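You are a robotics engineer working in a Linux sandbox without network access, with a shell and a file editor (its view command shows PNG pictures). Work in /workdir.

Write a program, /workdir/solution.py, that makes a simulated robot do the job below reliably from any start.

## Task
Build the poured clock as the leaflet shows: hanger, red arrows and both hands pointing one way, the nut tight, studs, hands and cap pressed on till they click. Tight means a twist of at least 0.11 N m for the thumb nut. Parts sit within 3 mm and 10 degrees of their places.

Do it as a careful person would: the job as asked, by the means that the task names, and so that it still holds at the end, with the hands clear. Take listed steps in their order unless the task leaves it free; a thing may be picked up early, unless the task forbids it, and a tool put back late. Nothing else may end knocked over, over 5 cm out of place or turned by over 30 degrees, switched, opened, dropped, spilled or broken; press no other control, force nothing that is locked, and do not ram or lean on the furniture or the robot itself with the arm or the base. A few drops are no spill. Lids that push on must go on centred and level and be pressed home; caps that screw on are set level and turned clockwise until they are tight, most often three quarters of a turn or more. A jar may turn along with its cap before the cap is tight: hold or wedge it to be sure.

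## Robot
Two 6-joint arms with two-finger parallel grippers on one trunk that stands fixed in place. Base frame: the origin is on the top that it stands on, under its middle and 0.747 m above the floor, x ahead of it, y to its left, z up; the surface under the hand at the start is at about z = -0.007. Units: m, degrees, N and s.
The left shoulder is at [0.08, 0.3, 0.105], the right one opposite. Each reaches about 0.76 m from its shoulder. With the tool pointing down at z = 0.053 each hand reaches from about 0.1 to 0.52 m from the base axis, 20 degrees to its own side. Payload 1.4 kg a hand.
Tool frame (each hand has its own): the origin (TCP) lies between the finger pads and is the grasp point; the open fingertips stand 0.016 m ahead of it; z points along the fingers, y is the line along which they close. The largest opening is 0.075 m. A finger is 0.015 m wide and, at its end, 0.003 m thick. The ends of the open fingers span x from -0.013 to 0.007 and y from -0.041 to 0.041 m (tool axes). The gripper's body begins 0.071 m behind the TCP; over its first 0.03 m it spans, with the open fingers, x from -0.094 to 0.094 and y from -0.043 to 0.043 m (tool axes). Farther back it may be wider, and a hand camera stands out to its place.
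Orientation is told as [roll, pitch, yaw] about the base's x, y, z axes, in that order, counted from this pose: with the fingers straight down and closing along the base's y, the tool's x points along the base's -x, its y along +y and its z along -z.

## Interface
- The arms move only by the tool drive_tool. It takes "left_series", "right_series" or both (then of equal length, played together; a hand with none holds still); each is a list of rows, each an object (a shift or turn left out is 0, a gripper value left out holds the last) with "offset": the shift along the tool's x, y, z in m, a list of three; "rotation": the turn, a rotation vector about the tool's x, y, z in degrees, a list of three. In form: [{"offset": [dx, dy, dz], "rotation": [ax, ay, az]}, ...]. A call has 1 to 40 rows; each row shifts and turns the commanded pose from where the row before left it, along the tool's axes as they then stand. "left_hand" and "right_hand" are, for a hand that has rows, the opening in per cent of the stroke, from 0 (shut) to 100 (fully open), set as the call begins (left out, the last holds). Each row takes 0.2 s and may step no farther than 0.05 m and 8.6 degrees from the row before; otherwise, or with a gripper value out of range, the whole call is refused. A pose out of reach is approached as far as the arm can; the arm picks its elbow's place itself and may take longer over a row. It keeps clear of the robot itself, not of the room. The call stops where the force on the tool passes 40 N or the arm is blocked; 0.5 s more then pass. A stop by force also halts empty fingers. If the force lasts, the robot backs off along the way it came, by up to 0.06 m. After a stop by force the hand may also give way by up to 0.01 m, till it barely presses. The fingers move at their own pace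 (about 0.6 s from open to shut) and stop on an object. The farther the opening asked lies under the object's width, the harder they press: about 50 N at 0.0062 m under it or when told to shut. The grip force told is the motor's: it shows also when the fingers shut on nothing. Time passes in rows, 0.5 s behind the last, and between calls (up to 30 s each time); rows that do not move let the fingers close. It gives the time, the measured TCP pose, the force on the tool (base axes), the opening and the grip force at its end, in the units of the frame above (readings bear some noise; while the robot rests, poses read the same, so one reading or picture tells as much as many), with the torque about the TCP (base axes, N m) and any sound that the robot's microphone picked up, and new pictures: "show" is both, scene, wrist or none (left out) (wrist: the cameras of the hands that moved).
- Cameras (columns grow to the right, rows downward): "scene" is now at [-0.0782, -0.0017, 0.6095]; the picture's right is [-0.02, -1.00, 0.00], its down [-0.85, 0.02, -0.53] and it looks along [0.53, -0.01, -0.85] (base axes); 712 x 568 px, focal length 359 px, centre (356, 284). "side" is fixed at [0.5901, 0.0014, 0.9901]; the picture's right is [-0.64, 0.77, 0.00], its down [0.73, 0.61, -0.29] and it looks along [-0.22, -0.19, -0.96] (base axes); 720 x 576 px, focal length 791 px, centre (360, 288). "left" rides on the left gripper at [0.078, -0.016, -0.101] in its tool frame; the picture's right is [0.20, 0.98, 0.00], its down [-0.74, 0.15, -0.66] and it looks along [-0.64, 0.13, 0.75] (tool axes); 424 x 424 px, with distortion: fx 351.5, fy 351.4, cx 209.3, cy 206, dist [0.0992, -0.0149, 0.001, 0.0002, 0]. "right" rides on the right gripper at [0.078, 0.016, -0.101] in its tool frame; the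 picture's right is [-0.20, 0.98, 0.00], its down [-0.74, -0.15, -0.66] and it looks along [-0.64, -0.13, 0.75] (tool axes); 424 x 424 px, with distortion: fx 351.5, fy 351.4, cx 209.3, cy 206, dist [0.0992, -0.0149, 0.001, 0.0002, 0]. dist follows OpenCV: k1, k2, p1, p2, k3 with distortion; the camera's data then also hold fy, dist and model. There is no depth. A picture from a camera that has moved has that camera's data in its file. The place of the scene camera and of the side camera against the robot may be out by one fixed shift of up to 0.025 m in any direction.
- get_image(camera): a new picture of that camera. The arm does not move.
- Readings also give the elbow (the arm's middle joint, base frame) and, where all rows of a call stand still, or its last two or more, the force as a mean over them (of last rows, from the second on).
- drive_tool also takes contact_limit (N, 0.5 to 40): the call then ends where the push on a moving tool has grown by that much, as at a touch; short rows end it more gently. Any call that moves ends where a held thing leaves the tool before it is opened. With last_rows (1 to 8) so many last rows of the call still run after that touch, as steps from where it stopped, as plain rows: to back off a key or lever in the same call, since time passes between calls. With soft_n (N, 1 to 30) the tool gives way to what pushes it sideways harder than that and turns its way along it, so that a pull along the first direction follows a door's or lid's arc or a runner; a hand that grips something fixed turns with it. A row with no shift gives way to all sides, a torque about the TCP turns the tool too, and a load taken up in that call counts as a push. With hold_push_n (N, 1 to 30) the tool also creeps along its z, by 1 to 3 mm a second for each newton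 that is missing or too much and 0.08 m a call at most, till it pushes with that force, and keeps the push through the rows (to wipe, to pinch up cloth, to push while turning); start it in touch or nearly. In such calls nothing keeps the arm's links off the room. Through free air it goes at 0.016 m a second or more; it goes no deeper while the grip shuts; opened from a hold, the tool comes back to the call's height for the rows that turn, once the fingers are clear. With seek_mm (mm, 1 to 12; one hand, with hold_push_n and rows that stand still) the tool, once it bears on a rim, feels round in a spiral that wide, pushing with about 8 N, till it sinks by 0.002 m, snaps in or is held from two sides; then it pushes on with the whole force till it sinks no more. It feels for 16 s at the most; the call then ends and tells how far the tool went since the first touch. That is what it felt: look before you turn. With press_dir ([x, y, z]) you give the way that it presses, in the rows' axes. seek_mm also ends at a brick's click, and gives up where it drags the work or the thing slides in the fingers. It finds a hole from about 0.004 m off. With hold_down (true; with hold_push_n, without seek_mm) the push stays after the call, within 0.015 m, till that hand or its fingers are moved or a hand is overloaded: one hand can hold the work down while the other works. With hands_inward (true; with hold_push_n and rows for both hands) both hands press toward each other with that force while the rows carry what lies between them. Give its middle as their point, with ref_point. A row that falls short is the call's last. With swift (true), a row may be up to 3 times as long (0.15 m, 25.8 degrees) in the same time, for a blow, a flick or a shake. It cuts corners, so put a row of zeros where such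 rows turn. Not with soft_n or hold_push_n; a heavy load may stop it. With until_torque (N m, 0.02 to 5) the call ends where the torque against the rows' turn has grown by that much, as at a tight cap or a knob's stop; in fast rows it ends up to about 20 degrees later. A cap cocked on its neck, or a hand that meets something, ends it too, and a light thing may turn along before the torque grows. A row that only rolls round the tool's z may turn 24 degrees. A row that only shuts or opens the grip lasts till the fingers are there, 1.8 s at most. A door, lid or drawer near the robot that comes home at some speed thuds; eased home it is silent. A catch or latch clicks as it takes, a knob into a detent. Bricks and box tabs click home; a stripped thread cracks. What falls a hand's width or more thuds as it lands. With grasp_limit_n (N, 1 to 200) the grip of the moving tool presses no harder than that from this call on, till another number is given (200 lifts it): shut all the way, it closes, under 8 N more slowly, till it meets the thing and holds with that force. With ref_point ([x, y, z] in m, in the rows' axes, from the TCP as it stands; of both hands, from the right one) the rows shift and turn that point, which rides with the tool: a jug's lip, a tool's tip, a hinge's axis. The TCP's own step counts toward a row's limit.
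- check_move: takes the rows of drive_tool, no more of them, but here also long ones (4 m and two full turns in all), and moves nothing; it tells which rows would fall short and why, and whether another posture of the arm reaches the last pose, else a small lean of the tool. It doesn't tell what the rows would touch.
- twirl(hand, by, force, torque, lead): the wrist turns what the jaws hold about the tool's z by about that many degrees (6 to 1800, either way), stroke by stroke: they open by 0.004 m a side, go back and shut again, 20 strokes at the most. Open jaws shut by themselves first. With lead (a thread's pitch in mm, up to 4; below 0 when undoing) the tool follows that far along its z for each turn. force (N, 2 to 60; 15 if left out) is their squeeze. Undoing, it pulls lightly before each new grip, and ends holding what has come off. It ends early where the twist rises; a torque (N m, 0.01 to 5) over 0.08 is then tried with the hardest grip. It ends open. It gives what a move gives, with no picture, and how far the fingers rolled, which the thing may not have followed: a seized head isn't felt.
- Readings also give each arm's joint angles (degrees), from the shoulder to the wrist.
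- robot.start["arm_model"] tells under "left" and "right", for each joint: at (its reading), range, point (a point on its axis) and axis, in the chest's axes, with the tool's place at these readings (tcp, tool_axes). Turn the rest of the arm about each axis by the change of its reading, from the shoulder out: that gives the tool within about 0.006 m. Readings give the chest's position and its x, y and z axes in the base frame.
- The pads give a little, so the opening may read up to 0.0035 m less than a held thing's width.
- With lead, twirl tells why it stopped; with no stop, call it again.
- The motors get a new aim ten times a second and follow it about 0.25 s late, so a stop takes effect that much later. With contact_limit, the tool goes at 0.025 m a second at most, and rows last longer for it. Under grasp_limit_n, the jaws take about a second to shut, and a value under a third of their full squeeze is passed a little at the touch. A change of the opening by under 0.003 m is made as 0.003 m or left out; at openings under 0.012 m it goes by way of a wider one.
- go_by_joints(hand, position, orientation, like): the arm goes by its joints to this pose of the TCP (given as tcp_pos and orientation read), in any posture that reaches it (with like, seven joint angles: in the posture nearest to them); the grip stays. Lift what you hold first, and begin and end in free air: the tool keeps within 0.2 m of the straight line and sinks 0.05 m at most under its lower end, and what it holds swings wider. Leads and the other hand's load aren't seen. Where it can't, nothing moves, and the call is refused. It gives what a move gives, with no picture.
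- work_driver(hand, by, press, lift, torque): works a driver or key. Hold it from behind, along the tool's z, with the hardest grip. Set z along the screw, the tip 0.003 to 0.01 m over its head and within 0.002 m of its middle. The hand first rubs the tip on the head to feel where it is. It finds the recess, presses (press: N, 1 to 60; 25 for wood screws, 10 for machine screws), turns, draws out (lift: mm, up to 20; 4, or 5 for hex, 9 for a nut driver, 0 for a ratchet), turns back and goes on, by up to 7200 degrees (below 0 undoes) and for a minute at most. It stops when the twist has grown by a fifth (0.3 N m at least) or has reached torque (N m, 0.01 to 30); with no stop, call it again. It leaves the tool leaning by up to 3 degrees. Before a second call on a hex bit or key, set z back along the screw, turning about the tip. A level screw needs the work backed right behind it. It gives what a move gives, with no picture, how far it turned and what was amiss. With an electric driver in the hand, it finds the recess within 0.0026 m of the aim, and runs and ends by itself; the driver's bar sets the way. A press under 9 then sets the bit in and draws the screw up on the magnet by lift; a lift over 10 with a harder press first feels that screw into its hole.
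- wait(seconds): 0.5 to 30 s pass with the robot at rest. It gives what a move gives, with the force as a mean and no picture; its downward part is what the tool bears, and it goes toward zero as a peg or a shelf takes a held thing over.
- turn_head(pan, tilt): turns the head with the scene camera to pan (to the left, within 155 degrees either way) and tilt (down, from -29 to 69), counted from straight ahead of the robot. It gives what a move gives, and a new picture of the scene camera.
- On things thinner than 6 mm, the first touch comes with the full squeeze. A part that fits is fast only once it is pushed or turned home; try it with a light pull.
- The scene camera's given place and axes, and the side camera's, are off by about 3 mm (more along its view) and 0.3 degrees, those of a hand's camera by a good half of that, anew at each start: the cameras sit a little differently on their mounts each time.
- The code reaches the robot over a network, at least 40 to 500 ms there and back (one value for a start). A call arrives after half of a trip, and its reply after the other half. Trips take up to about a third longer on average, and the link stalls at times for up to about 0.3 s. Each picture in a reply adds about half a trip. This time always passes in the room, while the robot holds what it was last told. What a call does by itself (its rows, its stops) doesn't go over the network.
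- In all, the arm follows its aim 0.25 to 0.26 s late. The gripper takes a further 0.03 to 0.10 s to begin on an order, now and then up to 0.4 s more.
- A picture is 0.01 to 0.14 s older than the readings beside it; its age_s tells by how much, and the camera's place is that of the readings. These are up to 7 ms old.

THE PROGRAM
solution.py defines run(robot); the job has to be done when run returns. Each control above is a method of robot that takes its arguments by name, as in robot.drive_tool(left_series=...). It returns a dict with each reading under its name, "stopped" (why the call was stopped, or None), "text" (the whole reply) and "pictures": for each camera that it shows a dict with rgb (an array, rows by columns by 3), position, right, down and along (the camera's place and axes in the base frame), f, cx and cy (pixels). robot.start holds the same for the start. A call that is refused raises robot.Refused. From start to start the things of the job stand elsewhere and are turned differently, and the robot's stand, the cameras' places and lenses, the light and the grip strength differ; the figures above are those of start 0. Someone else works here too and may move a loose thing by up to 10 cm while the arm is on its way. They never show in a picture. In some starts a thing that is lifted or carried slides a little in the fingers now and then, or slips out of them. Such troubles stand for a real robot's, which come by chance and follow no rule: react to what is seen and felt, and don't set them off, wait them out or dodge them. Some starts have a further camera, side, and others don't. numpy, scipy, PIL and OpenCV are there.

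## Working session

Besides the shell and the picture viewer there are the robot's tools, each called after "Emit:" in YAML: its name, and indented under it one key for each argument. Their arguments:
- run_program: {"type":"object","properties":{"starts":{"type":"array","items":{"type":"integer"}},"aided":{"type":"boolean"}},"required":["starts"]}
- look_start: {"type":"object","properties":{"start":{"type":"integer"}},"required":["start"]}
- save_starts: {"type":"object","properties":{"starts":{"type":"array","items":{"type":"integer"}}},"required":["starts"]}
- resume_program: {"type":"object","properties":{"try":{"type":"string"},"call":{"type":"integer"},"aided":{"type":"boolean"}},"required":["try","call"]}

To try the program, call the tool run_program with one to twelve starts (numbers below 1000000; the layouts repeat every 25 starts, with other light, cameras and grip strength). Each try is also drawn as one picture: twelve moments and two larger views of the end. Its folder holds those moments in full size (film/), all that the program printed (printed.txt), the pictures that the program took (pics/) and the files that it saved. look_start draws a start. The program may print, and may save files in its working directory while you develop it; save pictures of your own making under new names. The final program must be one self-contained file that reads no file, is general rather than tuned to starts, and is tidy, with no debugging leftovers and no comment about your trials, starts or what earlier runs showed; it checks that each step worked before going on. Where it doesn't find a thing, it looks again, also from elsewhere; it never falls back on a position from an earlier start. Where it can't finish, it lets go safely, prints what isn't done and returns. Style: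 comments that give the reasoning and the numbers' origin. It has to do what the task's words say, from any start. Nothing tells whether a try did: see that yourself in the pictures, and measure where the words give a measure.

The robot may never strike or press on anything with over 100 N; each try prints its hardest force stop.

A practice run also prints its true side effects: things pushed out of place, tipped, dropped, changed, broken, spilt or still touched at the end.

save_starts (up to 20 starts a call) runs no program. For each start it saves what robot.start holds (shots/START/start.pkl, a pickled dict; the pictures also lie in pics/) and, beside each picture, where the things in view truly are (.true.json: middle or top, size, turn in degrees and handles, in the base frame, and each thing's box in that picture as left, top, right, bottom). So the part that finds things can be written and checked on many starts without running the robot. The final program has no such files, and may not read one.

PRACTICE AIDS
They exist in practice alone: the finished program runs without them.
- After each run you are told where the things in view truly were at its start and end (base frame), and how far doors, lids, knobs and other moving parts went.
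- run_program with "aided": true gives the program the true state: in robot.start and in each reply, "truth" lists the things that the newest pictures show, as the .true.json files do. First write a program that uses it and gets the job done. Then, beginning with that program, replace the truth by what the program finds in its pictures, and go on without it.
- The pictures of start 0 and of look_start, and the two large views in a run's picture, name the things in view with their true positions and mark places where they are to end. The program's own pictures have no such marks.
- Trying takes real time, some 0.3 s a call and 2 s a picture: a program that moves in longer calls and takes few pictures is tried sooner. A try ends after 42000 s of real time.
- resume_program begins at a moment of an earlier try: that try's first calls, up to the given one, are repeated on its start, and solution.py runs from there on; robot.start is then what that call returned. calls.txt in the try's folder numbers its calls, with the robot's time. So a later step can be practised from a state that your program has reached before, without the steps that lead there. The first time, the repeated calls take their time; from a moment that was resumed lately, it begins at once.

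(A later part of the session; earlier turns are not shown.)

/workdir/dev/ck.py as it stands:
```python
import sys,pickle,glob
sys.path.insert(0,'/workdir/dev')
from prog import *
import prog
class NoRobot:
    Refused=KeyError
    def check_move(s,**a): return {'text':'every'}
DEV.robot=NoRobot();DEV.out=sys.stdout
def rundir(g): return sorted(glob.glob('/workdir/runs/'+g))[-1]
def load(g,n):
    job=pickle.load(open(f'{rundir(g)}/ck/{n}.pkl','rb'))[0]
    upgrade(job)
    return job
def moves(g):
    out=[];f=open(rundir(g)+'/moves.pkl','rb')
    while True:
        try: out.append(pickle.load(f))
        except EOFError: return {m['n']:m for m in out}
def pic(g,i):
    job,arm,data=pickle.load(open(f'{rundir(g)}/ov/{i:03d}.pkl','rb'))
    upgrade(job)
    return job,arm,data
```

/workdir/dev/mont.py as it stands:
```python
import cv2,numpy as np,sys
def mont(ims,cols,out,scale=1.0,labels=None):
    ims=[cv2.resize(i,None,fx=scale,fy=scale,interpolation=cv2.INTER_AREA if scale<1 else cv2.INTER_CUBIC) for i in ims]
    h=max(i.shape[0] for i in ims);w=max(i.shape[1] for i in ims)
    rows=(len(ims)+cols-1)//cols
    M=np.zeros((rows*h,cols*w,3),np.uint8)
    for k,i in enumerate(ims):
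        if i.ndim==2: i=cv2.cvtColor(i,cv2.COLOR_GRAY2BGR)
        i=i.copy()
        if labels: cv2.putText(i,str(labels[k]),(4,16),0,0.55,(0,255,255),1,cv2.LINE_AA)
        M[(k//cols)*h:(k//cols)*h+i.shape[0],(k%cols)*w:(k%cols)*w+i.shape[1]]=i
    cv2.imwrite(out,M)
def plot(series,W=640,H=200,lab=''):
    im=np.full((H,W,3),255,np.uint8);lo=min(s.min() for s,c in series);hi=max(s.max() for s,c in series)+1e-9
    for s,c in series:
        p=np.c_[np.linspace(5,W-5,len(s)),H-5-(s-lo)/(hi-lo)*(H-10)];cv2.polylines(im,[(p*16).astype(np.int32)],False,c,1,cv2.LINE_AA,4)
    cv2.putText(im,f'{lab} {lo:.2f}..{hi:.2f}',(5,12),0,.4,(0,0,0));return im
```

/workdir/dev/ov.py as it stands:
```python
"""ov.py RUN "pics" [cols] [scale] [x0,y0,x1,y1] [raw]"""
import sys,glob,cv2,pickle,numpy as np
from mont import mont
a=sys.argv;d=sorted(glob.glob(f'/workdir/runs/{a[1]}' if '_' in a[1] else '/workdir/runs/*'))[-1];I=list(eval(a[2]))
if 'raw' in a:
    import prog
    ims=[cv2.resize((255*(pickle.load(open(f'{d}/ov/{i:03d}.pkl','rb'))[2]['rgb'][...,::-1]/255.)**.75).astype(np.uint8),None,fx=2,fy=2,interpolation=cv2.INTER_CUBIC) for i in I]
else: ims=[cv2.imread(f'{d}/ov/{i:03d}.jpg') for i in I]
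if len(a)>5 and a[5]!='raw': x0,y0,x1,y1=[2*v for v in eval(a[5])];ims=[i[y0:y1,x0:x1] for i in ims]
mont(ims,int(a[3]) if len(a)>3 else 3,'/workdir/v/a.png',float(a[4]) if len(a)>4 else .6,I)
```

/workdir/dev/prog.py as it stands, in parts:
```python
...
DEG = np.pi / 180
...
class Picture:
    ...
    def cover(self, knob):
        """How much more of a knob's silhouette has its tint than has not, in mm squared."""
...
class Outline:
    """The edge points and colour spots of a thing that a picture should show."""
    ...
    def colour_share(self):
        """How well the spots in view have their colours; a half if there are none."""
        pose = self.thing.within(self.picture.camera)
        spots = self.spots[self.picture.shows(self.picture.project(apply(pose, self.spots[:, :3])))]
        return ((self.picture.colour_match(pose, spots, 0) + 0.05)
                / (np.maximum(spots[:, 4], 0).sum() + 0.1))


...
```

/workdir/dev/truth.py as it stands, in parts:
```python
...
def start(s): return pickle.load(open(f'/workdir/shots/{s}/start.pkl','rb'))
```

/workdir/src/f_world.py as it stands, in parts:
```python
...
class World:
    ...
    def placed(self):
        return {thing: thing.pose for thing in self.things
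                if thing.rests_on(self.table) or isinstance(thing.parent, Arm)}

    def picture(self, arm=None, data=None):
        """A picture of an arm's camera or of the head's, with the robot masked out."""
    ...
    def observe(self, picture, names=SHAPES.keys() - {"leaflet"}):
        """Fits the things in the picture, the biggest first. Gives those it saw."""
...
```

Emit:
run_program:
  starts: [3,4,5,20,21,23,24]
  aided: true

```text
start 3: the program ran to its end; ended at 1136 s after 699 calls; force stops 0; side effects: none; picture: runs/058_start3/film.png
truly, at the start (base frame, m): clock holder middle [0.32, -0.21, 0.016], turned -42.0 degrees; clock movement middle [0.096, -0.11, 0.028], turned 154.0 degrees; steel hanger middle [0.549, -0.205, 0.018], turned -52.0 degrees; rubber washer middle [0.44, -0.291, 0.019], turned -142.0 degrees; poured dial middle [0.206, -0.007, 0.037], turned -69.0 degrees; steel washer middle [0.471, -0.331, 0.018], turned -142.0 degrees; thumb nut middle [0.502, -0.37, 0.022], turned -142.0 degrees; hour stud middle [0.58, -0.136, 0.006], turned -84.0 degrees; hour stud middle [0.484, -0.109, 0.006], turned 158.0 degrees; hour stud middle [0.677, -0.195, 0.006], turned 171.0 degrees; hour stud middle [0.481, -0.435, 0.006], turned 32.0 degrees; hour hand middle [0.603, -0.246, 0.021], turned 128.0 degrees; minute hand middle [0.623, -0.293, 0.021], turned 128.0 degrees; parts board middle [0.544, -0.286, 0.012], turned -52.0 degrees; leaflet middle [0.553, 0.095, 0.132], turned -38.0 degrees
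truly, at the end (base frame, m): clock holder middle [0.32, -0.21, 0.016], turned -42.0 degrees; clock movement middle [0.311, -0.22, 0.04], turned -42.0 degrees; steel hanger middle [0.327, -0.202, 0.029], turned -44.0 degrees; rubber washer middle [0.311, -0.22, 0.031], turned -125.0 degrees; poured dial middle [0.311, -0.219, 0.035], turned -41.0 degrees; steel washer middle [0.31, -0.219, 0.038], turned -125.0 degrees; thumb nut middle [0.311, -0.22, 0.043], turned -117.0 degrees; hour stud middle [0.266, -0.18, 0.04], turned -96.0 degrees; hour stud middle [0.271, -0.264, 0.04], turned 149.0 degrees; hour stud middle [0.356, -0.258, 0.04], turned 87.0 degrees; hour stud middle [0.35, -0.174, 0.04], turned 70.0 degrees; hour hand middle [0.322, -0.208, 0.054], turned -43.0 degrees; minute hand middle [0.332, -0.198, 0.06], turned -44.0 degrees; red cap middle [0.311, -0.22, 0.07], turned -85.0 degrees
the right arm stopped: right hand out of reach, approached as far as the arm can
the fingers did not close on the stud
The clock is built.

start 4: the program ran to its end; ended at 966 s after 653 calls; force stops 0; side effects: none; picture: runs/058_start4/film.png
truly, at the start (base frame, m): clock holder middle [0.547, -0.199, 0.013], turned -141.0 degrees; clock movement middle [0.417, -0.461, 0.025], turned -109.0 degrees; steel hanger middle [0.633, -0.351, 0.015], turned -44.0 degrees; rubber washer middle [0.537, -0.452, 0.016], turned -134.0 degrees; poured dial middle [0.293, -0.057, 0.034], turned -72.0 degrees; steel washer middle [0.573, -0.486, 0.015], turned -134.0 degrees; thumb nut middle [0.609, -0.521, 0.018], turned -134.0 degrees; hour stud middle [0.738, -0.337, 0.003], turned 80.0 degrees; hour stud middle [0.49, -0.368, 0.003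], turned -20.0 degrees; hour stud middle [0.675, -0.299, 0.003], turned -28.0 degrees; hour stud middle [0.509, -0.529, 0.003], turned 18.0 degrees; hour hand middle [0.693, -0.383, 0.018], turned 136.0 degrees; minute hand middle [0.719, -0.428, 0.018], turned 136.0 degrees; red cap middle [0.226, -0.342, 0.002], turned -151.0 degrees; leaflet middle [0.661, 0.003, 0.129], turned -52.0 degrees
truly, at the end (base frame, m): clock holder middle [0.547, -0.199, 0.013], turned -141.0 degrees; clock movement middle [0.538, -0.189, 0.037], turned -141.0 degrees; steel hanger middle [0.553, -0.208, 0.026], turned -145.0 degrees; rubber washer middle [0.539, -0.189, 0.028], turned -106.0 degrees; poured dial middle [0.538, -0.19, 0.032], turned -143.0 degrees; steel washer middle [0.538, -0.189, 0.035], turned -108.0 degrees; thumb nut middle [0.538, -0.189, 0.04], turned -112.0 degrees; hour stud middle [0.503, -0.141, 0.037], turned 108.0 degrees; hour stud middle [0.587, -0.154, 0.037], turned 6.0 degrees; hour stud middle [0.574, -0.238, 0.037], turned -31.0 degrees; hour stud middle [0.49, -0.225, 0.037], turned 55.0 degrees; hour hand middle [0.548, -0.202, 0.05], turned -142.0 degrees; minute hand middle [0.557, -0.213, 0.057], turned -142.0 degrees; red cap middle [0.538, -0.189, 0.066], turned -93.0 degrees
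The clock is built.

start 5: the program ran to its end; ended at 1166 s after 688 calls; force stops 0; side effects: none; picture: runs/058_start5/film.png
truly, at the start (base frame, m): clock holder middle [0.343, 0.05, 0.008], turned 71.0 degrees; clock movement middle [0.141, 0.056, 0.02], turned -71.0 degrees; steel hanger middle [0.37, -0.14, 0.01], turned -80.0 degrees; rubber washer middle [0.233, -0.164, 0.011], turned -170.0 degrees; poured dial middle [0.355, 0.321, 0.029], turned -172.0 degrees; steel washer middle [0.242, -0.213, 0.011], turned -170.0 degrees; thumb nut middle [0.251, -0.263, 0.014], turned -170.0 degrees; hour stud middle [0.333, -0.221, 0.006], turned -79.0 degrees; hour stud middle [0.119, 0.138, -0.001], turned 83.0 degrees; hour stud middle [0.114, -0.037, -0.001], turned -140.0 degrees; hour stud middle [0.132, -0.107, -0.001], turned -28.0 degrees; hour hand middle [0.399, -0.201, 0.013], turned 100.0 degrees; minute hand middle [0.394, -0.252, 0.013], turned 100.0 degrees; red cap middle [0.061, -0.057, -0.002], turned 136.0 degrees; wooden puck middle [0.355, 0.321, 0.009], turned 148.0 degrees; parts board middle [0.328, -0.208, 0.004], turned -80.0 degrees
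truly, at the end (base frame, m): clock holder middle [0.343, 0.05, 0.008], turned 71.0 degrees; clock movement middle [0.355, 0.046, 0.032], turned 71.0 degrees; steel hanger middle [0.333, 0.055, 0.021], turned 67.0 degrees; rubber washer middle [0.356, 0.047, 0.023], turned -164.0 degrees; poured dial middle [0.355, 0.047, 0.027], turned 66.0 degrees; steel washer middle [0.356, 0.047, 0.031], turned -150.0 degrees; thumb nut middle [0.355, 0.046, 0.035], turned -124.0 degrees; hour stud middle [0.333, -0.221, 0.006], turned -79.0 degrees; hour stud middle [0.119, 0.138, -0.001], turned 83.0 degrees; hour stud middle [0.114, -0.037, -0.001], turned -140.0 degrees; hour stud middle [0.331, -0.008, 0.032], turned -51.0 degrees; hour hand middle [0.399, -0.201, 0.013], turned 100.0 degrees; minute hand middle [0.394, -0.252, 0.013], turned 100.0 degrees; red cap middle [0.061, -0.057, -0.002], turned 136.0 degrees; wooden puck middle [0.354, 0.321, 0.009], turned 147.0 degrees; parts board middle [0.327, -0.208, 0.004], turned -80.0 degrees
the stud is not seen where it should be
the stud is not seen where it should be
the stud is not seen where it should be
Stopping: the stud could not be put in its place.
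Not done: stud, stud, stud, hour hand, minute hand, cap

start 20: the program ran to its end; ended at 36 s after 53 calls; force stops 0; side effects: none; picture: runs/058_start20/film.png
truly, at the start (base frame, m): clock holder middle [0.496, -0.216, 0.015], turned -40.0 degrees; clock movement middle [0.148, -0.194, 0.027], turned 162.0 degrees; steel hanger middle [0.615, -0.357, 0.017], turned -44.0 degrees; rubber washer middle [0.518, -0.457, 0.018], turned -134.0 degrees; poured dial middle [0.3, -0.035, 0.036], turned -72.0 degrees; steel washer middle [0.554, -0.492, 0.018], turned -134.0 degrees; thumb nut middle [0.59, -0.527, 0.021], turned -134.0 degrees; hour stud middle [0.66, -0.251, 0.006], turned -15.0 degrees; hour stud middle [0.361, -0.185, 0.006], turned -158.0 degrees; hour stud middle [0.731, -0.499, 0.006], turned -61.0 degrees; hour stud middle [0.647, -0.299, 0.006], turned 136.0 degrees; hour hand middle [0.674, -0.39, 0.02], turned 136.0 degrees; minute hand middle [0.7, -0.435, 0.02], turned 136.0 degrees; red cap middle [0.293, -0.258, 0.005], turned 109.0 degrees; wooden puck middle [0.3, -0.035, 0.016], turned -112.0 degrees; leaflet middle [0.578, 0.024, 0.131], turned -43.0 degrees
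truly, at the end (base frame, m): clock holder middle [0.496, -0.216, 0.015], turned -40.0 degrees; clock movement middle [0.148, -0.194, 0.027], turned 162.0 degrees; steel hanger middle [0.615, -0.357, 0.017], turned -44.0 degrees; rubber washer middle [0.518, -0.457, 0.018], turned -134.0 degrees; poured dial middle [0.3, -0.035, 0.036], turned -72.0 degrees; steel washer middle [0.554, -0.492, 0.018], turned -134.0 degrees; thumb nut middle [0.59, -0.527, 0.021], turned -134.0 degrees; hour stud middle [0.66, -0.251, 0.006], turned -15.0 degrees; hour stud middle [0.361, -0.185, 0.006], turned -158.0 degrees; hour stud middle [0.731, -0.499, 0.006], turned -61.0 degrees; hour stud middle [0.647, -0.299, 0.006], turned 136.0 degrees; hour hand middle [0.674, -0.39, 0.02], turned 136.0 degrees; minute hand middle [0.7, -0.435, 0.02], turned 136.0 degrees; red cap middle [0.293, -0.258, 0.005], turned 109.0 degrees; wooden puck middle [0.3, -0.035, 0.016], turned -112.0 degrees; leaflet middle [0.578, 0.024, 0.131], turned -43.0 degrees
Stopping: the left arm stopped: left hand out of reach, approached as far as the arm can.
Not done: movement, hanger, rubber washer, dial, steel washer, thumb nut, stud, stud, stud, stud, hour hand, minute hand, cap

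start 21: the program ran to its end; ended at 1096 s after 701 calls; force stops 0; side effects: none; picture: runs/058_start21/film.png
truly, at the start (base frame, m): clock holder middle [0.257, 0.145, 0.015], turned 117.0 degrees; clock movement middle [0.182, -0.139, 0.027], turned 59.0 degrees; steel hanger middle [0.42, -0.109, 0.018], turned -90.0 degrees; rubber washer middle [0.281, -0.11, 0.018], turned -180.0 degrees; poured dial middle [0.361, 0.333, 0.036], turned -172.0 degrees; steel washer middle [0.281, -0.16, 0.018], turned -180.0 degrees; thumb nut middle [0.281, -0.21, 0.021], turned -180.0 degrees; hour stud middle [0.236, -0.202, 0.006], turned 93.0 degrees; hour stud middle [0.498, -0.173, 0.006], turned -31.0 degrees; hour stud middle [0.373, -0.27, 0.006], turned 60.0 degrees; hour stud middle [0.409, 0.029, 0.006], turned -52.0 degrees; hour hand middle [0.438, -0.174, 0.02], turned 90.0 degrees; minute hand middle [0.424, -0.224, 0.02], turned 90.0 degrees; red cap middle [0.298, 0.007, 0.005], turned 162.0 degrees; parts board middle [0.366, -0.17, 0.011], turned -90.0 degrees; leaflet middle [0.629, 0.007, 0.132], turned -89.0 degrees
truly, at the end (base frame, m): clock holder middle [0.257, 0.145, 0.015], turned 117.0 degrees; clock movement middle [0.268, 0.151, 0.039], turned 117.0 degrees; steel hanger middle [0.246, 0.14, 0.028], turned 116.0 degrees; rubber washer middle [0.268, 0.151, 0.031], turned -154.0 degrees; poured dial middle [0.268, 0.15, 0.034], turned 114.0 degrees; steel washer middle [0.268, 0.151, 0.038], turned -144.0 degrees; thumb nut middle [0.268, 0.151, 0.043], turned -147.0 degrees; hour stud middle [0.213, 0.126, 0.039], turned 148.0 degrees; hour stud middle [0.292, 0.095, 0.039], turned 23.0 degrees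; hour stud middle [0.323, 0.175, 0.039], turned -146.0 degrees; hour stud middle [0.244, 0.205, 0.039], turned -49.0 degrees; hour hand middle [0.253, 0.144, 0.053], turned 117.0 degrees; minute hand middle [0.24, 0.138, 0.06], turned 116.0 degrees; red cap middle [0.268, 0.151, 0.069], turned 178.0 degrees; wooden puck middle [0.36, 0.333, 0.016], turned 148.0 degrees; parts board middle [0.366, -0.169, 0.011], turned -90.0 degrees
The clock is built.

start 23: the program ran to its end; ended at 1171 s after 780 calls; force stops 0; side effects: none; picture: runs/058_start23/film.png
truly, at the start (base frame, m): clock holder middle [0.204, 0.092, 0.012], turned 126.0 degrees; clock movement middle [0.215, -0.202, 0.024], turned -38.0 degrees; steel hanger middle [0.391, -0.296, 0.014], turned -92.0 degrees; rubber washer middle [0.252, -0.292, 0.015], turned 178.0 degrees; poured dial middle [0.408, 0.194, 0.033], turned -153.0 degrees; steel washer middle [0.251, -0.342, 0.014], turned 178.0 degrees; thumb nut middle [0.249, -0.392, 0.017], turned 178.0 degrees; hour stud middle [0.168, -0.283, 0.002], turned 148.0 degrees; hour stud middle [0.462, -0.376, 0.002], turned 91.0 degrees; hour hand middle [0.407, -0.362, 0.016], turned 88.0 degrees; minute hand middle [0.391, -0.411, 0.016], turned 88.0 degrees; red cap middle [0.302, -0.209, 0.001], turned 98.0 degrees; parts board middle [0.335, -0.354, 0.008], turned -92.0 degrees; leaflet middle [0.627, -0.086, 0.128], turned -92.0 degrees
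truly, at the end (base frame, m): clock holder middle [0.204, 0.092, 0.012], turned 126.0 degrees; clock movement middle [0.215, 0.099, 0.036], turned 126.0 degrees; steel hanger middle [0.196, 0.085, 0.025], turned 125.0 degrees; rubber washer middle [0.215, 0.098, 0.027], turned -106.0 degrees; poured dial middle [0.215, 0.098, 0.031], turned 128.0 degrees; steel washer middle [0.215, 0.099, 0.034], turned -92.0 degrees; thumb nut middle [0.215, 0.099, 0.039], turned -102.0 degrees; hour stud middle [0.252, 0.051, 0.035], turned 156.0 degrees; hour stud middle [0.262, 0.135, 0.035], turned 169.0 degrees; hour stud middle [0.178, 0.145, 0.035], turned -76.0 degrees; hour hand middle [0.201, 0.089, 0.049], turned 126.0 degrees; minute hand middle [0.19, 0.081, 0.056], turned 126.0 degrees; red cap middle [0.215, 0.099, 0.065], turned 45.0 degrees; parts board middle [0.335, -0.355, 0.008], turned -92.0 degrees; wooden puck middle [0.407, 0.194, 0.013], turned 167.0 degrees
The clock is built.

start 24: the program ran to its end; ended at 1068 s after 674 calls; force stops 0; side effects: none; picture: runs/058_start24/film.png
truly, at the start (base frame, m): clock holder middle [0.33, 0.068, 0.011], turned -89.0 degrees; clock movement middle [0.178, 0.04, 0.023], turned -99.0 degrees; steel hanger middle [0.302, -0.122, 0.014], turned -97.0 degrees; rubber washer middle [0.164, -0.105, 0.014], turned 173.0 degrees; poured dial middle [0.354, 0.282, 0.032], turned -139.0 degrees; steel washer middle [0.158, -0.155, 0.014], turned 173.0 degrees; thumb nut middle [0.152, -0.205, 0.017], turned 173.0 degrees; hour stud middle [0.474, -0.12, 0.002], turned -106.0 degrees; hour stud middle [0.445, -0.015, 0.002], turned -25.0 degrees; hour stud middle [0.089, 0.036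, 0.002], turned -79.0 degrees; hour hand middle [0.312, -0.188, 0.016], turned 83.0 degrees; minute hand middle [0.292, -0.236, 0.016], turned 83.0 degrees; red cap middle [0.209, 0.26, 0.001], turned -178.0 degrees; wooden puck middle [0.354, 0.282, 0.012], turned -179.0 degrees; parts board middle [0.241, -0.175, 0.007], turned -97.0 degrees; leaflet middle [0.6, 0.053, 0.128], turned -88.0 degrees
truly, at the end (base frame, m): clock holder middle [0.33, 0.068, 0.011], turned -89.0 degrees; clock movement middle [0.318, 0.067, 0.035], turned -89.0 degrees; steel hanger middle [0.342, 0.066, 0.024], turned -91.0 degrees; rubber washer middle [0.318, 0.067, 0.027], turned -155.0 degrees; poured dial middle [0.317, 0.066, 0.03], turned -91.0 degrees; steel washer middle [0.318, 0.066, 0.034], turned -160.0 degrees; thumb nut middle [0.318, 0.067, 0.039], turned -40.0 degrees; hour stud middle [0.257, 0.068, 0.035], turned -56.0 degrees; hour stud middle [0.377, 0.065, 0.035], turned -57.0 degrees; hour stud middle [0.316, 0.006, 0.035], turned -15.0 degrees; hour stud middle [0.319, 0.126, 0.035], turned -71.0 degrees; hour hand middle [0.334, 0.067, 0.049], turned -88.0 degrees; minute hand middle [0.348, 0.067, 0.056], turned -89.0 degrees; red cap middle [0.318, 0.067, 0.065], turned 123.0 degrees; wooden puck middle [0.354, 0.281, 0.012], turned -179.0 degrees; parts board middle [0.241, -0.175, 0.007], turned -97.0 degrees
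The clock is built.
```

```bash
cd /workdir/dev; tail -22 ../runs/058_start20/log.txt | cut -c1-220; echo; grep -B8 -A6 TROUBLE ../runs/058_start5/log.txt | cut -c1-220
```

```text
  c34 l 3r at [235.6 -90.5 187.3] lag [ 0.3  0.2 -0.3] F [-1.  1. -2.] op 75.1 {'left_hand': 100.0}  
   check left hand would fall short: row 2, 3, 4, 5, 6, 7 (row 2: joint 4 at its end (1 is at the s
   check left hand would fall short: row 2, 3, 4, 5, 6, 7 (row 2: joint 4 at its end (1 is at the s
  c37 l 5r at [233.8 -89.9 190.7] lag [ 19.9 -32.4  23.8] F [ 1. -1. -0.] op 75.1   {'left hand out of reach, approached as far as the arm can': 'row 2 (row 2: joint 4 at its end (1 is at the shoulder); short by 0.008 m 
   check left hand would fall short: row 2, 3, 4, 5, 6, 7, 10, 11, 12, 13, 14, 15, 16, 17, 18, 19, 
   check left hand would fall short: row 2, 3, 4, 5, 6, 7, 10, 11, 12, 13, 14, 15, 16, 17, 18, 19, 
   check left hand would fall short: row 2, 3, 4, 5, 6, 7, 9, 10, 11, 12, 13, 14, 15, 16, 17, 18, 1
   check left hand would fall short: row 2, 3, 4, 5, 6, 7, 8, 9, 10, 11, 12, 13, 14, 15, 16, 17, 18
   check left hand would fall short: row 2, 3, 4, 5, 6, 7, 9, 10, 11, 12, 13, 14, 15, 16, 17, 18, 1
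   check left hand would fall short: row 2, 3, 4, 5, 6, 7, 8, 9, 10, 11, 12, 13, 14, 15, 16, 17, 18
   check left hand would fall short: row 2, 3, 4, 5, 6, 7, 9, 10, 11, 12, 13, 14, 15, 16, 17, 18, 1
   check left hand would fall short: row 2, 3, 4, 5, 6, 7, 8, 9, 10, 11, 12, 13, 14, 15, 16, 17, 18
   check left hand would fall short: row 2, 3, 4, 5, 6, 7, 9, 10, 11, 12, 13, 14, 15, 16, 17, 18, 1
   check left hand would fall short: row 2, 3, 4, 5, 6, 7, 8, 9, 10, 11, 12, 13, 14, 15, 16, 17, 18
   check left hand would fall short: row 2, 3, 4, 5, 6, 7, 8, 9, 10, 11, 12, 13, 14, 15, 16, 17, 18
   check left hand would fall short: row 2, 3, 4, 5, 6, 7, 8, 9, 10, 11, 12, 13, 14, 15, 16, 17, 18
  route arch 1 crowding 120.0 rows 13.4
  c50 l 14r at [268.  -52.6 221.8] lag [ -7.1 366.2 159.9] F [-2.  3. -3.] op 75.1   {'left hand out of reach, approached as far as the arm can': 'row 2 (row 2: joint 4 at its end (1 is at the shoulder); short by 0.013 m
  c51 l 3r at [268.4 -52.4 222.1] lag [-0.4 -0.2 -0.3] F [ 1. -1.  0.] op 75.1 {'left_hand': 100.0}  
   check left hand would fall short: row 2, 3, 4, 5, 6, 7 (row 2: joint 4 at its end (1 is at the s
  c53 l 8r at [258.2 -33.1 234.4] lag [ 2.2 -2.6 13.5] F [ 2. -2.  1.] op 75.1   {'left hand out of reach, approached as far as the arm can': 'row 5 (row 5: joint 4 at its end (1 is at the shoulder); short by 0.006 m and
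end 53 calls 8 pictures real 37s cpu 5s

   TRUE stud [331.  -8.  32.] z [25. 39.] yaw -51.0 tilt 0 | est [329.6  -8.2  33.6] yaw -23.7 tilt 0.1
== put stud call 607 real 1319s cpu 61s
  c608 r 12r at [ 346.6 -230.    39.8] lag [-2.8  1.8 -0.2] F [ 1. -1. -0.] op 75.0 {'right_hand': 100.0}  
   p192:  boar(291 0.95 0.9 m0.7) minu(127 0.97 1.0 m0.5) hour(24 1.00 0.5 m1.1) stud!(40 0.53 0.6 m1.2) stud!(51 0.61 0.5 m2.6) stud!(51 0.35 0.7 m1.3) stud!(49 0.41 0.4 m1.1) stud!(49 0.49 0.8 m1.4) stud!(45 0.51 0.7 m
   TRUE stud [ 333. -221.    6.] z [-3. 15.] yaw -79.0 tilt 92 | est [ 332.1 -221.1    6.8] yaw -169.9 tilt 90.1
plan stud right lean 48 way 18 tip 0 cost 5.0 pick 0.7 3 stations
  c613 r 10r at [ 318.5 -224.1   51.8] lag [-0.3  0.8 -3.3] F [ 2. -0.  1.] op 31.4 {'right_hand': 41.333333333333336}  
   p193:  boar(320 0.88 0.9 m1.0) minu(52 0.92 0.9 m0.6) hour(43 0.79 0.5 m0.2) hour(41 0.78 0.5 m0.4) stud!(33 0.55 0.9 m0.6) stud!(37 0.57 0.8 m0.8)
TROUBLE the stud is not seen where it should be
== trouble call 614 real 1326s cpu 62s
  c615 r 3r at [ 319.7 -225.1   51.9] lag [-0.7  1.2 -3.2] F [ 0.  0. -0.] op 43.4 {'right_hand': 57.86666666666667}  
  c618 r 11r at [ 321.1 -227.1  115.2] lag [-1.   1.   0.2] F [ 0. -1. -0.] op 43.4   
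  c620 r 10r at [294.8   9.5 145.2] lag [ 2.8  4.1 -2.4] F [-2. -2. -1.] op 75.0 {'right_hand': 100.0}  
   p194:  dial(358 0.93 0.9 m0.4) hold(135 0.83 0.8 m0.7) thum(64 0.91 0.9 m0.4) stud(31 0.90 0.7 m0.5) move!(21 0.71 0.5 m0.5)
  c622 r 9r at [ 268.  -221.5  140.4] lag [ 2.1  0.3 -0.8] F [1. 1. 2.] op 75.0 {'right_hand': 100.0}  
--
   TRUE stud [ 333. -221.    6.] z [-3. 15.] yaw -79.0 tilt 92 | est [ 332.5 -221.2    6.7] yaw -174.6 tilt 90.0
  c637 r 9r at [ 344.1 -228.1   40.1] lag [ 0.6 -0.6 -1.3] F [-1. -0. -0.] op 75.0 {'right_hand': 100.0}  
   p201:  boar(287 0.93 0.9 m0.6) minu(126 0.95 1.0 m0.3) hour(27 0.96 0.5 m0.1) stud!(41 0.54 0.6 m1.6) stud!(45 0.69 0.5 m2.8) stud!(49 0.51 0.8 m2.1) stud!(47 0.47 0.4 m1.2) stud!(48 0.56 0.8 m1.3) stud!(46 0.39 0.6 m
   TRUE stud [ 333. -221.    6.] z [-3. 15.] yaw -79.0 tilt 92 | est [ 332.1 -221.     6.7] yaw -170.7 tilt 90.1
plan stud right lean 42 way 18 tip 0 cost 7.6 pick 0.7 3 stations
  route arch 1 crowding 0.3 rows 8.1
  c653 r 11r at [ 317.6 -222.8   48.4] lag [-0.5 -0.5 -0.7] F [ 2.  0. -0.] op 31.2 {'right_hand': 41.333333333333336}  
   p202:  boar(304 0.93 0.9 m1.2) minu(55 0.93 0.9 m0.9) hour(47 0.87 0.6 m0.5) stud!(26 0.50 0.8 m0.7)
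TROUBLE the stud is not seen where it should be
== trouble call 654 real 1360s cpu 67s
  c655 r 3r at [ 318.5 -223.    47.9] lag [-0.5 -0.7  0.3] F [-1.  0.  0.] op 43.2 {'right_hand': 57.6}  
  c658 r 11r at [ 319.4 -223.2  109.1] lag [-0.6  0.2  2.4] F [ 0. -0. -3.] op 43.2   
  route arch 1 crowding 0.7 rows 8.2
  c669 r 11r at [299.7  14.2 143.2] lag [-2.  -0.5 -0.6] F [-4. -5. -3.] op 75.0 {'right_hand': 100.0}  
   p203:  dial(363 0.94 0.9 m0.8) hold(128 0.88 0.8 m0.7) thum(68 0.93 0.9 m0.4) stud(30 0.90 0.7 m0.3) move!(21 0.67 0.5 m0.4)
--
   p206:  boar(350 0.91 0.9 m1.0) minu(86 0.86 0.9 m0.3) hour!(22 0.73 0.9 m0.9) stud!(44 0.27 0.7 m4.0) stud(39 0.69 0.9 m2.0)=2.05 stud!(41 0.63 1.0 m2.7) stud!(44 0.52 1.0 m1.8) stud!(42 0.52 1.0 m1.7) stud!(38 0.39 1
   TRUE stud [ 333. -221.    6.] z [-3. 15.] yaw -79.0 tilt 92 | est [ 332.6 -221.3    6.7] yaw -175.0 tilt 90.0
  c678 r 9r at [ 344.9 -229.    39.2] lag [-0.1  0.2 -0.4] F [-2.  0.  0.] op 75.0 {'right_hand': 100.0}  
   p207:  boar(289 0.94 0.9 m0.7) minu(128 0.95 1.0 m0.6) hour(26 0.96 0.5 m0.4) stud!(40 0.47 0.6 m1.5) stud!(45 0.38 0.7 m2.1) stud!(46 0.28 0.7 m1.3) stud!(46 0.43 0.4 m1.2) stud!(47 0.47 0.8 m1.3) stud!(47 0.55 0.8 m
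   TRUE stud [ 333. -221.    6.] z [-3. 15.] yaw -79.0 tilt 92 | est [ 332.1 -221.     6.7] yaw -169.8 tilt 90.1
plan stud right lean 54 way 18 tip 0 cost 10.0 pick 0.7 3 stations
  c681 r 9r at [ 320.6 -222.2   47.1] lag [-1.4 -0.9  1.8] F [ 2. -1.  1.] op 31.2 {'right_hand': 41.333333333333336}  
   p208:  boar(345 0.93 0.9 m0.7) hour(51 0.80 0.7 m0.4) hour(50 0.82 0.7 m0.4) stud!(42 0.52 0.8 m0.5) stud!(42 0.57 0.9 m0.4) minu(29 0.97 0.9 m0.9)
TROUBLE the stud is not seen where it should be
== trouble call 682 real 1382s cpu 71s
  c683 r 3r at [ 320.5 -223.    47.3] lag [-0.7 -0.5  1.9] F [ 1.  1. -0.] op 43.2 {'right_hand': 57.6}  
  c684 r 11r at [ 320.9 -223.3  107.3] lag [ 0.1 -0.2  3.5] F [ 0.  1. -0.] op 43.2   
  c685 r 3r at [ 320.4 -223.   107.8] lag [ 0.2 -0.2  0.5] F [0. 0. 0.] op 55.2 {'right_hand': 73.6}  
  c686 r 11r at [ 321.1 -222.2  168.6] lag [-0.3 -0.9  0.2] F [-1. -1. -1.] op 55.2   
  c688 r 8r at [ 266.2 -300.   396.4] lag [ 0.7  0.4 -0.3] F [ 0.  2. -0.] op 55.2   
```

```bash
cd /workdir/dev; grep -B8 -A3 TROUBLE ../runs/058_start3/log.txt | cut -c1-220
```

```text
  c442 r 5r at [ 272.4 -178.8   57.6] lag [-23.3 -27.3 -22.4] F [-4.  2. 13.] op 10.5   
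  c443 r 5r at [ 270.3 -179.2   54.7] lag [-38.1 -36.7 -29.2] F [-2.  2. 18.] op 10.5   {'heard': 'snap'}
   press 20 True 65
  c444 r 5r at [ 269.9 -178.9   54.6] lag [4.9 4.3 7.4] F [-1.  0. 16.] op 10.5   {'right hand out of reach, approached as far as the arm can': "row 1 (row 1: the arm would meet the robot's body; short by 0.012 m and 3.0
  c445 r 3r at [ 266.  -180.3   50.4] lag [4.  1.4 4.2] F [-1.  2. 14.] op 24.1 {'right_hand': 33.333333333333336}  
   check right hand would fall short: row 4 (row 4: joint 4 at its end (1 is at the shoulder); shor
   check right hand would fall short: row 4 (row 4: joint 4 at its end (1 is at the shoulder); shor
  c448 r 7r at [ 265.8 -180.5   50.4] lag [ 1.1 -0.8 38.9] F [-1.  2. 13.] op 24.1   {'right hand out of reach, approached as far as the arm can': "row 1 (row 1: the arm would meet the robot's body; short by 0.003 m and 
TROUBLE the right arm stopped: right hand out of reach, approached as far as the arm can
== trouble call 448 real 1028s cpu 52s
  c449 r 3r at [ 264.4 -177.6   50.5] lag [ 1.3 -2.9 -0.1] F [-1.  3. 15.] op 35.7 {'right_hand': 48.13333333333333}  
   check right hand would fall short: row 4 (row 4: joint 4 at its end (1 is at the shoulder); shor
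--
   miss [-3.83  0.03 -2.13]
  c466 r 2r at [ 679.4 -194.7   18.5] lag [0.9 2.7 5.9] F [8. 2. 1.] op 23.3   
   p159:  stud(50 0.76 0.4 m0.8) stud(50 0.82 0.2 m0.6) boar(25 0.88 0.8 m4.8) hour(23 1.00 0.5 m1.4)
   miss [4.03 1.29 3.56]
  c468 r 2r at [ 684.3 -196.    23.2] lag [-1.1  3.5 -1.9] F [-9. -2. -1.] op 23.3   
   p160:  stud(51 0.76 0.5 m2.0) stud(50 0.78 0.5 m0.9) boar(24 1.00 0.8 m2.3)
   miss [-0.42  0.17 -1.18]
  c470 r 3r at [ 685.1 -193.1   22.8] lag [-1.8  1.6 -0.4] F [ 1.  0. -0.] op 0.0 {'grasp_limit_n': 200, 'right_hand': 0.0}  
TROUBLE the fingers did not close on the stud
== trouble call 470 real 1060s cpu 54s
  c471 r 3r at [ 684.7 -194.    22.7] lag [-1.4  2.  -0.2] F [-1.  1. -0.] op 12.0 {'right_hand': 16.0}  
  c472 r 11r at [ 672.3 -197.8   83.8] lag [-0.2  1.8  3. ] F [-2. -0. -1.] op 12.0   
```

```bash
cd /workdir/dev; grep -v "check left" ../runs/058_start20/log.txt | head -22 | cut -c1-420; ./E <<'X'
from ck import *
for m in moves('058_start20')[-9:]: print(m['n'],(m['aim']/DEG).round(0),(m['cmd']/DEG).round(0),(m['q']/DEG).round(0))
X
grep -n "" ../runs/058_start20/calls.txt | sed -n 18,24p | cut -c1-300
```

```text
   p1:  fing(180 0.99 0.5 m1.5)
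  c2 l 9r at [265.8 298.3 394.6] lag [-3.4  2.1 -0.5] F [ 1. -1.  3.] op 24.1 {'left_hand': 32.0}  
   p2:  fing(188 0.95 0.5 m0.4)
   p3:  fing(183 0.98 0.5 m1.0)
  c5 r 14r at [ 264.4 -299.2  395. ] lag [-2.  -0.4 -0.9] F [ 1. -2.  3.] op 24.1 {'right_hand': 32.0}  
   p4:  fing(188 0.95 0.5 m0.9)
   p5:  hold(281 0.86 1.0 m0.7)=3.33 hold(285 0.62 0.6 m0.6)=2.29 hold!(267 0.48 0.6 m0.7) hold!(298 0.51 0.6 m0.7) boar(294 0.95 0.8 m0.7)=3.33 boar(286 0.79 0.9 m0.3)=2.42 boar!(361 0.36 0.5 m0.6) boar!(336 0.34 0.6 m0.1) dial(195 0.83 1.0 m0.2)=3.38 dial(186 0.77 0.5 m0.2)=2.06 dial(184 0.73 0.4 m0.3)=1.93 dial(193 0.85 0.5 m0.4)=2.11 move(83 0.96 1.0 m0.1)=3.97 move!(53 0.47 0.3 m0.2) move!(53 0.42 0.4 m0.5) move
  c13 l 20r at [ 452.6 -150.8  110.9] lag [-1.9 -2.7 -2.1] F [-2.  1. -1.] op 75.1 {'left_hand': 100.0}  
   p6:  hold(335 0.80 1.0 m3.5) hold!(333 0.48 1.0 m2.9) boar(72 0.99 0.8 m1.5) hang(89 0.92 0.1 m1.6) hang(88 0.92 0.1 m1.5)
  c16 l 10r at [233.9  -2.7 160.1] lag [-1.9  1.1  3. ] F [ 2. -0.  0.] op 75.1 {'left_hand': 100.0}  
   p7:  dial(352 0.97 0.9 m1.8) hold(121 0.97 0.9 m1.0)
  c19 l 13r at [ 147.6 -144.2  129.4] lag [-5.7  9.  -2.4] F [-0.  3. -2.] op 75.1 {'left_hand': 100.0}  
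   p8:  move(166 0.93 0.8 m1.4)
  route arch 1 crowding 120.0 rows 16.5
  c33 l 17r at [235.9 -90.4 187. ] lag [ 26.6 405.7 195. ] F [-3.  4. -4.] op 75.1   {'left hand out of reach, approached as far as the arm can': 'row 4 (row 4: joint 4 at its end (1 is at the shoulder); short by 0.025 m and 3.0 degrees)'}
  c34 l 3r at [235.6 -90.5 187.3] lag [ 0.3  0.2 -0.3] F [-1.  1. -2.] op 75.1 {'left_hand': 100.0}  
  c37 l 5r at [233.8 -89.9 190.7] lag [ 19.9 -32.4  23.8] F [ 1. -1. -0.] op 75.1   {'left hand out of reach, approached as far as the arm can': 'row 2 (row 2: joint 4 at its end (1 is at the shoulder); short by 0.008 m and 0.0 degrees)'}
  route arch 1 crowding 120.0 rows 13.4
  c50 l 14r at [268.  -52.6 221.8] lag [ -7.1 366.2 159.9] F [-2.  3. -3.] op 75.1   {'left hand out of reach, approached as far as the arm can': 'row 2 (row 2: joint 4 at its end (1 is at the shoulder); short by 0.013 m and 1.0 degrees)'}
  c51 l 3r at [268.4 -52.4 222.1] lag [-0.4 -0.2 -0.3] F [ 1. -1.  0.] op 75.1 {'left_hand': 100.0}  
  c53 l 8r at [258.2 -33.1 234.4] lag [ 2.2 -2.6 13.5] F [ 2. -2.  1.] op 75.1   {'left hand out of reach, approached as far as the arm can': 'row 5 (row 5: joint 4 at its end (1 is at the shoulder); short by 0.006 m and 0.0 degrees)'}
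end 53 calls 8 pictures real 37s cpu 5s
18:18 23.2 s check_move
19:19 26.4 s drive_tool
20:20 26.5 s get_image
21:21 26.8 s check_move
22:22 26.9 s check_move
23:23 26.9 s check_move
24:24 27.0 s check_moveTraceback (most recent call last):
  File "<stdin>", line 2, in <module>
KeyError: slice(-9, None, None)
```

```bash
cd /workdir/dev; ./E ov.py 058_start5 "[192,193,202,208]" 2 0.75
```

```text
(no output)
```

View /workdir/v/a.png

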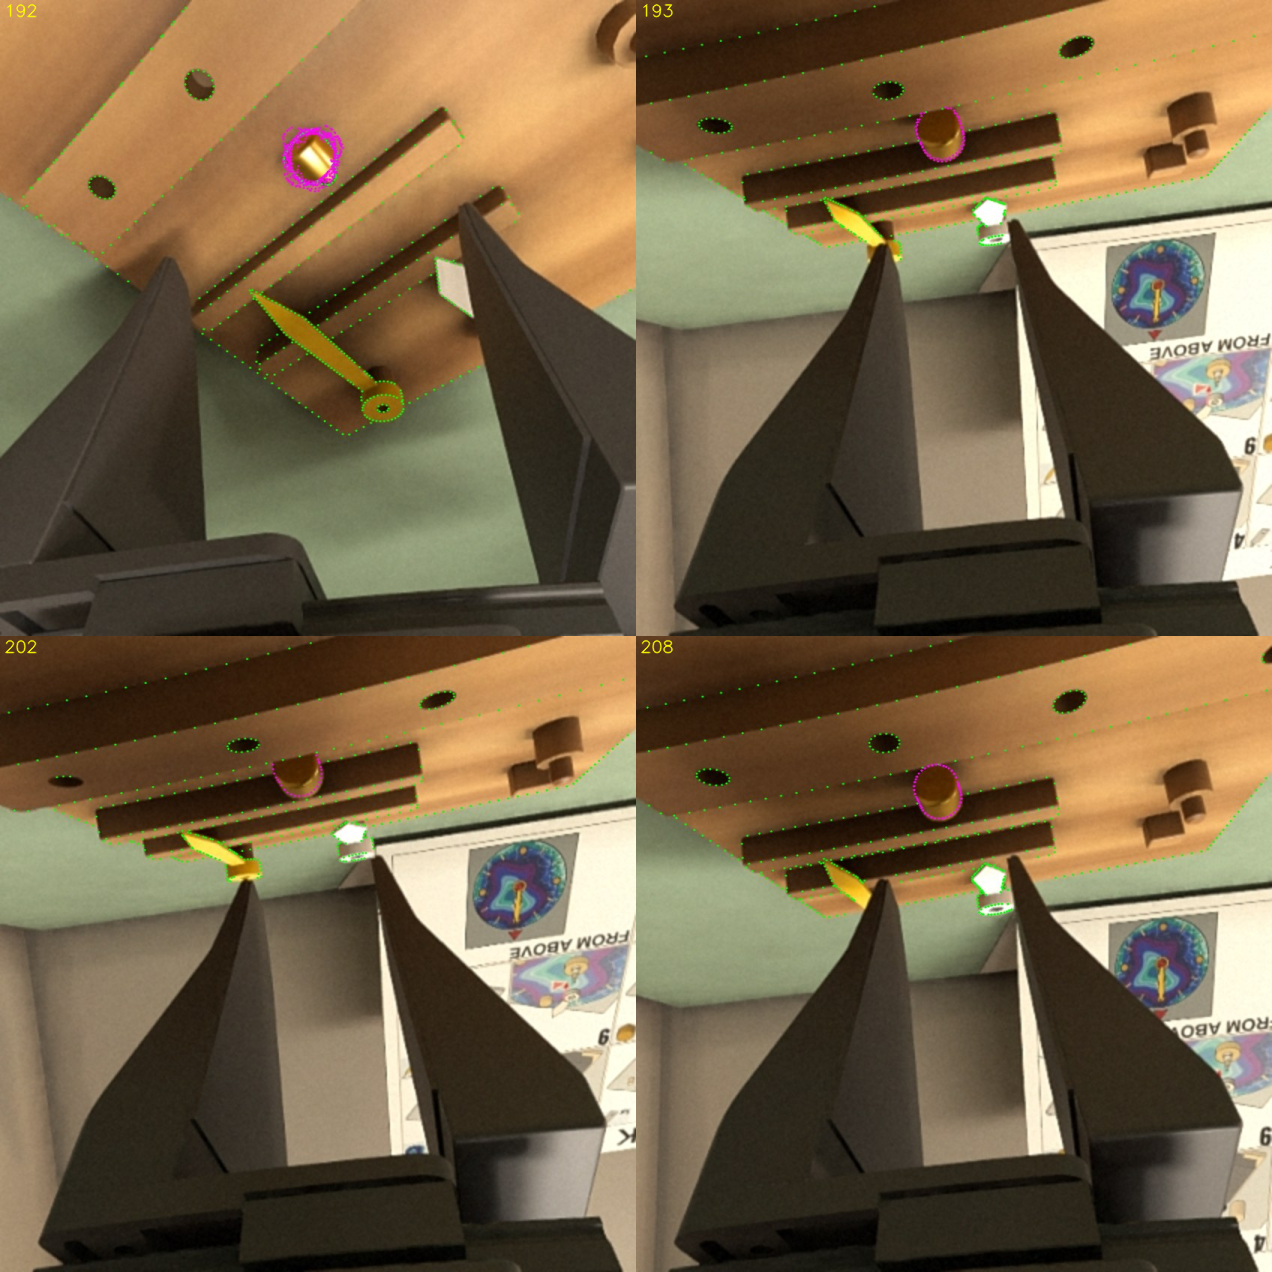

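```bash
cd /workdir/dev; cat ck.py; ./E <<'X'
from ck import *
for m in list(moves('058_start20').values())[-9:]: print(m['n'],(m['aim']/DEG).round(0),(m['cmd']/DEG).round(0),(m['q']/DEG).round(0))
M=moves('058_start3')
for n in range(436,456):
    if n in M: m=M[n];print(m['n'],(m['aim']/DEG).round(0),(m['cmd']/DEG).round(0),(m['q']/DEG).round(0))
for i in (193,202,208):
    j,arm,data=pic('058_start5',i);p=j.picture(arm,data);j.observe(p)
    s=[s for s in j.studs if s.parent is j.kit['board']][0]
    print(i,p.cover(s),Outline(p,s,j.placed()).colour_share())
X
grep "check left" ../runs/058_start20/log.txt | head -12 | cut -c1-120
```

```text
import sys,pickle,glob
sys.path.insert(0,'/workdir/dev')
from prog import *
import prog
class NoRobot:
    Refused=KeyError
    def check_move(s,**a): return {'text':'every'}
DEV.robot=NoRobot();DEV.out=sys.stdout
def rundir(g): return sorted(glob.glob('/workdir/runs/'+g))[-1]
def load(g,n):
    job=pickle.load(open(f'{rundir(g)}/ck/{n}.pkl','rb'))[0]
    upgrade(job)
    return job
def moves(g):
    out=[];f=open(rundir(g)+'/moves.pkl','rb')
    while True:
        try: out.append(pickle.load(f))
        except EOFError: return {m['n']:m for m in out}
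def pic(g,i):
    job,arm,data=pickle.load(open(f'{rundir(g)}/ov/{i:03d}.pkl','rb'))
    upgrade(job)
    return job,arm,data
13 [-37.  49.  57.  35.  31. -80.] [-37.  49.  57.  35.  31. -80.] [-37.  48.  57.  35.  31. -80.]
16 [-52.   7.  89.  63.   6. -49.] [-52.   7.  89.  63.   6. -49.] [-52.   7.  89.  63.   6. -49.]
19 [-73.  48.  34.  86.  17.   0.] [-73.  48.  34.  86.  17.   0.] [-73.  48.  34.  84.  17.   0.]
33 [  0. -20.  62.  86.   0.   0.] [  0. -20.  62.  86.  -0.   0.] [-61.  37.  39.  84.  14.   1.]
34 [-61.  37.  39.  84.  14.   1.] [-61.  37.  39.  84.  14.   1.] [-61.  37.  39.  84.  14.   1.]
37 [-61.  46.  17.  88.  14.   1.] [-61.  47.  16.  88.  14.   1.] [-61.  36.  39.  84.  13.   0.]
50 [  0. -20.  62.  86.   0.   0.] [  0. -20.  62.  86.  -0.  -0.] [-55.  30.  42.  84.  12.   0.]
51 [-55.  30.  42.  84.  12.   0.] [-55.  30.  42.  84.  12.   0.] [-55.  30.  42.  84.  12.   0.]
53 [-54.  27.  39.  88.  12.   1.] [-54.  28.  39.  88.  12.   1.] [-54.  25.  47.  84.  12.   0.]
436 [ 32. -19. 136.  37.   5.  -0.] [ 32. -18. 136.  37.   5.  -0.] [ 32. -18. 136.  38.   5.  -0.]
438 [ 31. -18. 137.  36.   5.  -0.] [ 32. -18. 137.  36.   4.  -0.] [ 32. -18. 136.  38.   5.  -0.]
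440 [ 31. -18. 136.  37.   8.  -1.] [ 31. -18. 136.  37.   8.  -1.] [ 31. -18. 136.  38.   5.  -1.]
441 [ 31. -17. 137.  39.   8.  -1.] [ 31. -17. 137.  40.   8.  -1.] [ 31. -18. 136.  38.   5.  -1.]
442 [ 31. -16. 139.  42.   8.  -1.] [ 31. -16. 139.  42.   8.  -1.] [ 31. -18. 136.  38.   5.  -1.]
443 [ 31. -15. 140.  44.   8.  -1.] [ 31. -15. 140.  44.   8.  -1.] [ 32. -17. 136.  38.   5.  -0.]
444 [ 32. -18. 136.  38.   5.  -0.] [ 32. -19. 136.  37.   5.   0.] [ 32. -17. 136.  38.   5.  -0.]
445 [ 32. -17. 136.  38.   5.  -0.] [ 32. -17. 136.  38.   5.  -0.] [ 32. -17. 137.  38.   5.  -0.]
448 [ 31. -19. 129.  47.   4.  -1.] [ 31. -19. 129.  48.   4.  -1.] [ 32. -17. 137.  38.   4.  -1.]
449 [ 32. -17. 137.  38.   4.  -1.] [ 32. -17. 137.  38.   4.  -1.] [ 32. -17. 136.  39.   4.  -0.]
452 [ 31. -19. 124.  53.   4.  -1.] [ 31. -19. 123.  54.   4.  -1.] [ 32. -15. 126.  59.   5.  -1.]
454 [ 22.  -5. 103.  78.   4.  -2.] [ 22.  -5. 103.  78.   4.  -2.] [ 22.  -5. 103.  78.   5.  -1.]
193 120.15952537302947 0.9307866331778075
   p1:  boar(320 0.88 0.9 m1.0) minu(52 0.92 0.9 m0.6) hour(43 0.79 0.5 m0.2) hour(41 0.78 0.5 m0.4) stud!(33 0.55 0.9 m0.6) stud!(37 0.57 0.8 m0.8)
202 46.54803050539818 0.7678571428571429
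   p2:  boar(304 0.93 0.9 m1.2) minu(55 0.93 0.9 m0.9) hour(47 0.87 0.6 m0.5) stud!(26 0.50 0.8 m0.7)
208 132.1325466660687 0.7917155809700489
   check left hand would fall short: row 2, 3, 4, 5, 6, 11, 13, 14, 15, 16, 17, 18, 19, 20, 21, 22,
   check left hand would fall short: row 2, 3, 4, 5, 6, 11, 13, 14, 15, 16, 17, 18, 19, 20, 21, 22,
   check left hand would fall short: row 2, 3, 4, 5, 6, 9, 10, 11, 12, 13, 14, 15, 16, 17, 18, 19, 
   check left hand would fall short: row 2, 3, 4, 5, 6, 9, 10, 11, 12, 13, 14, 15, 16, 17, 18, 19, 
   check left hand would fall short: row 2, 3, 4, 5, 6, 9, 10, 11, 12, 13, 14, 15, 16, 17, 18, 19, 
   check left hand would fall short: row 2, 3, 4, 5, 6, 9, 10, 11, 12, 13, 14, 15, 16, 17, 18, 19, 
   check left hand would fall short: row 2, 3, 4, 5, 6, 9, 10, 11, 12, 13, 14, 15, 16, 17, 18, 19, 
   check left hand would fall short: row 2, 3, 4, 5, 6, 9, 10, 11, 12, 13, 14, 15, 16, 17, 18, 19, 
   check left hand would fall short: row 2, 3, 4, 5, 6, 9, 10, 11, 12, 13, 14, 15, 16, 17, 18, 19, 
   check left hand would fall short: row 2, 3, 4, 5, 6, 9, 10, 11, 12, 13, 14, 15, 16, 17, 18, 19, 
   check left hand would fall short: row 2, 3, 4, 5, 6, 9, 10, 11, 12, 13, 14, 15, 16, 17, 18, 19, 
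   check left hand would fall short: row 2, 3, 4, 5, 6, 9, 10, 11, 12, 13, 14, 15, 16, 17, 18, 19, 
```

```bash
cd /workdir/dev; ./E <<'X'
from ck import *
for m in list(moves('058_start20').values())[:2]: print(m['n'],(m['aim']/DEG).round(0),(m['cmd']/DEG).round(0),(m['q']/DEG).round(1))
for s in (20,3,0):
    st=pickle.load(open(f'/workdir/shots/{s}/start.pkl','rb'))
    print(s,[[j['range'] for j in st['arm_model'][a]['joints']] for a in ('left','right')])
for r in sorted(glob.glob('/workdir/runs/0[45]*')):
    try: M=moves(r.split('/')[-1])
    except Exception: continue
    if len(M)<100 and 'start20' not in r: continue
    print(r[-11:],[(round(max(m['q'][3] for m in M.values() if m['side']==s)/DEG,1) if any(m['side']==s for m in M.values()) else 0) for s in (1,-1)],end='; ')
X
grep -h -o "row [0-9]*: [^;]*;" ../runs/0[45]*/log.txt | sed 's/row [0-9]*: //' | sort | uniq -c; grep -h "check " ../runs/0[45]*/log.txt | grep -o "(row [0-9]*: .\{12\}" | sed 's/(row [0-9]*: //' | sort | uniq -c
```

```text
2 [  0. -20.  62.  86.   0.   0.] [  0. -20.  62.  86.  -0.   0.] [ -0.7 -19.   60.4  86.8  -0.7  -0.3]
5 [  0. -20.  62.  86.   0.   0.] [  0. -20.  62.  86.  -0.   0.] [  0.4 -20.1  61.6  85.9  -0.1   0.1]
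    101 joint 4 at its end (1 is at the shoulder);
     99 the arm would meet the other arm;
    173 the arm would meet the robot's body;
    106 joint 4 at i
    700 the arm woulTraceback (most recent call last):
  File "<stdin>", line 5, in <module>
KeyError: 'joints'
```

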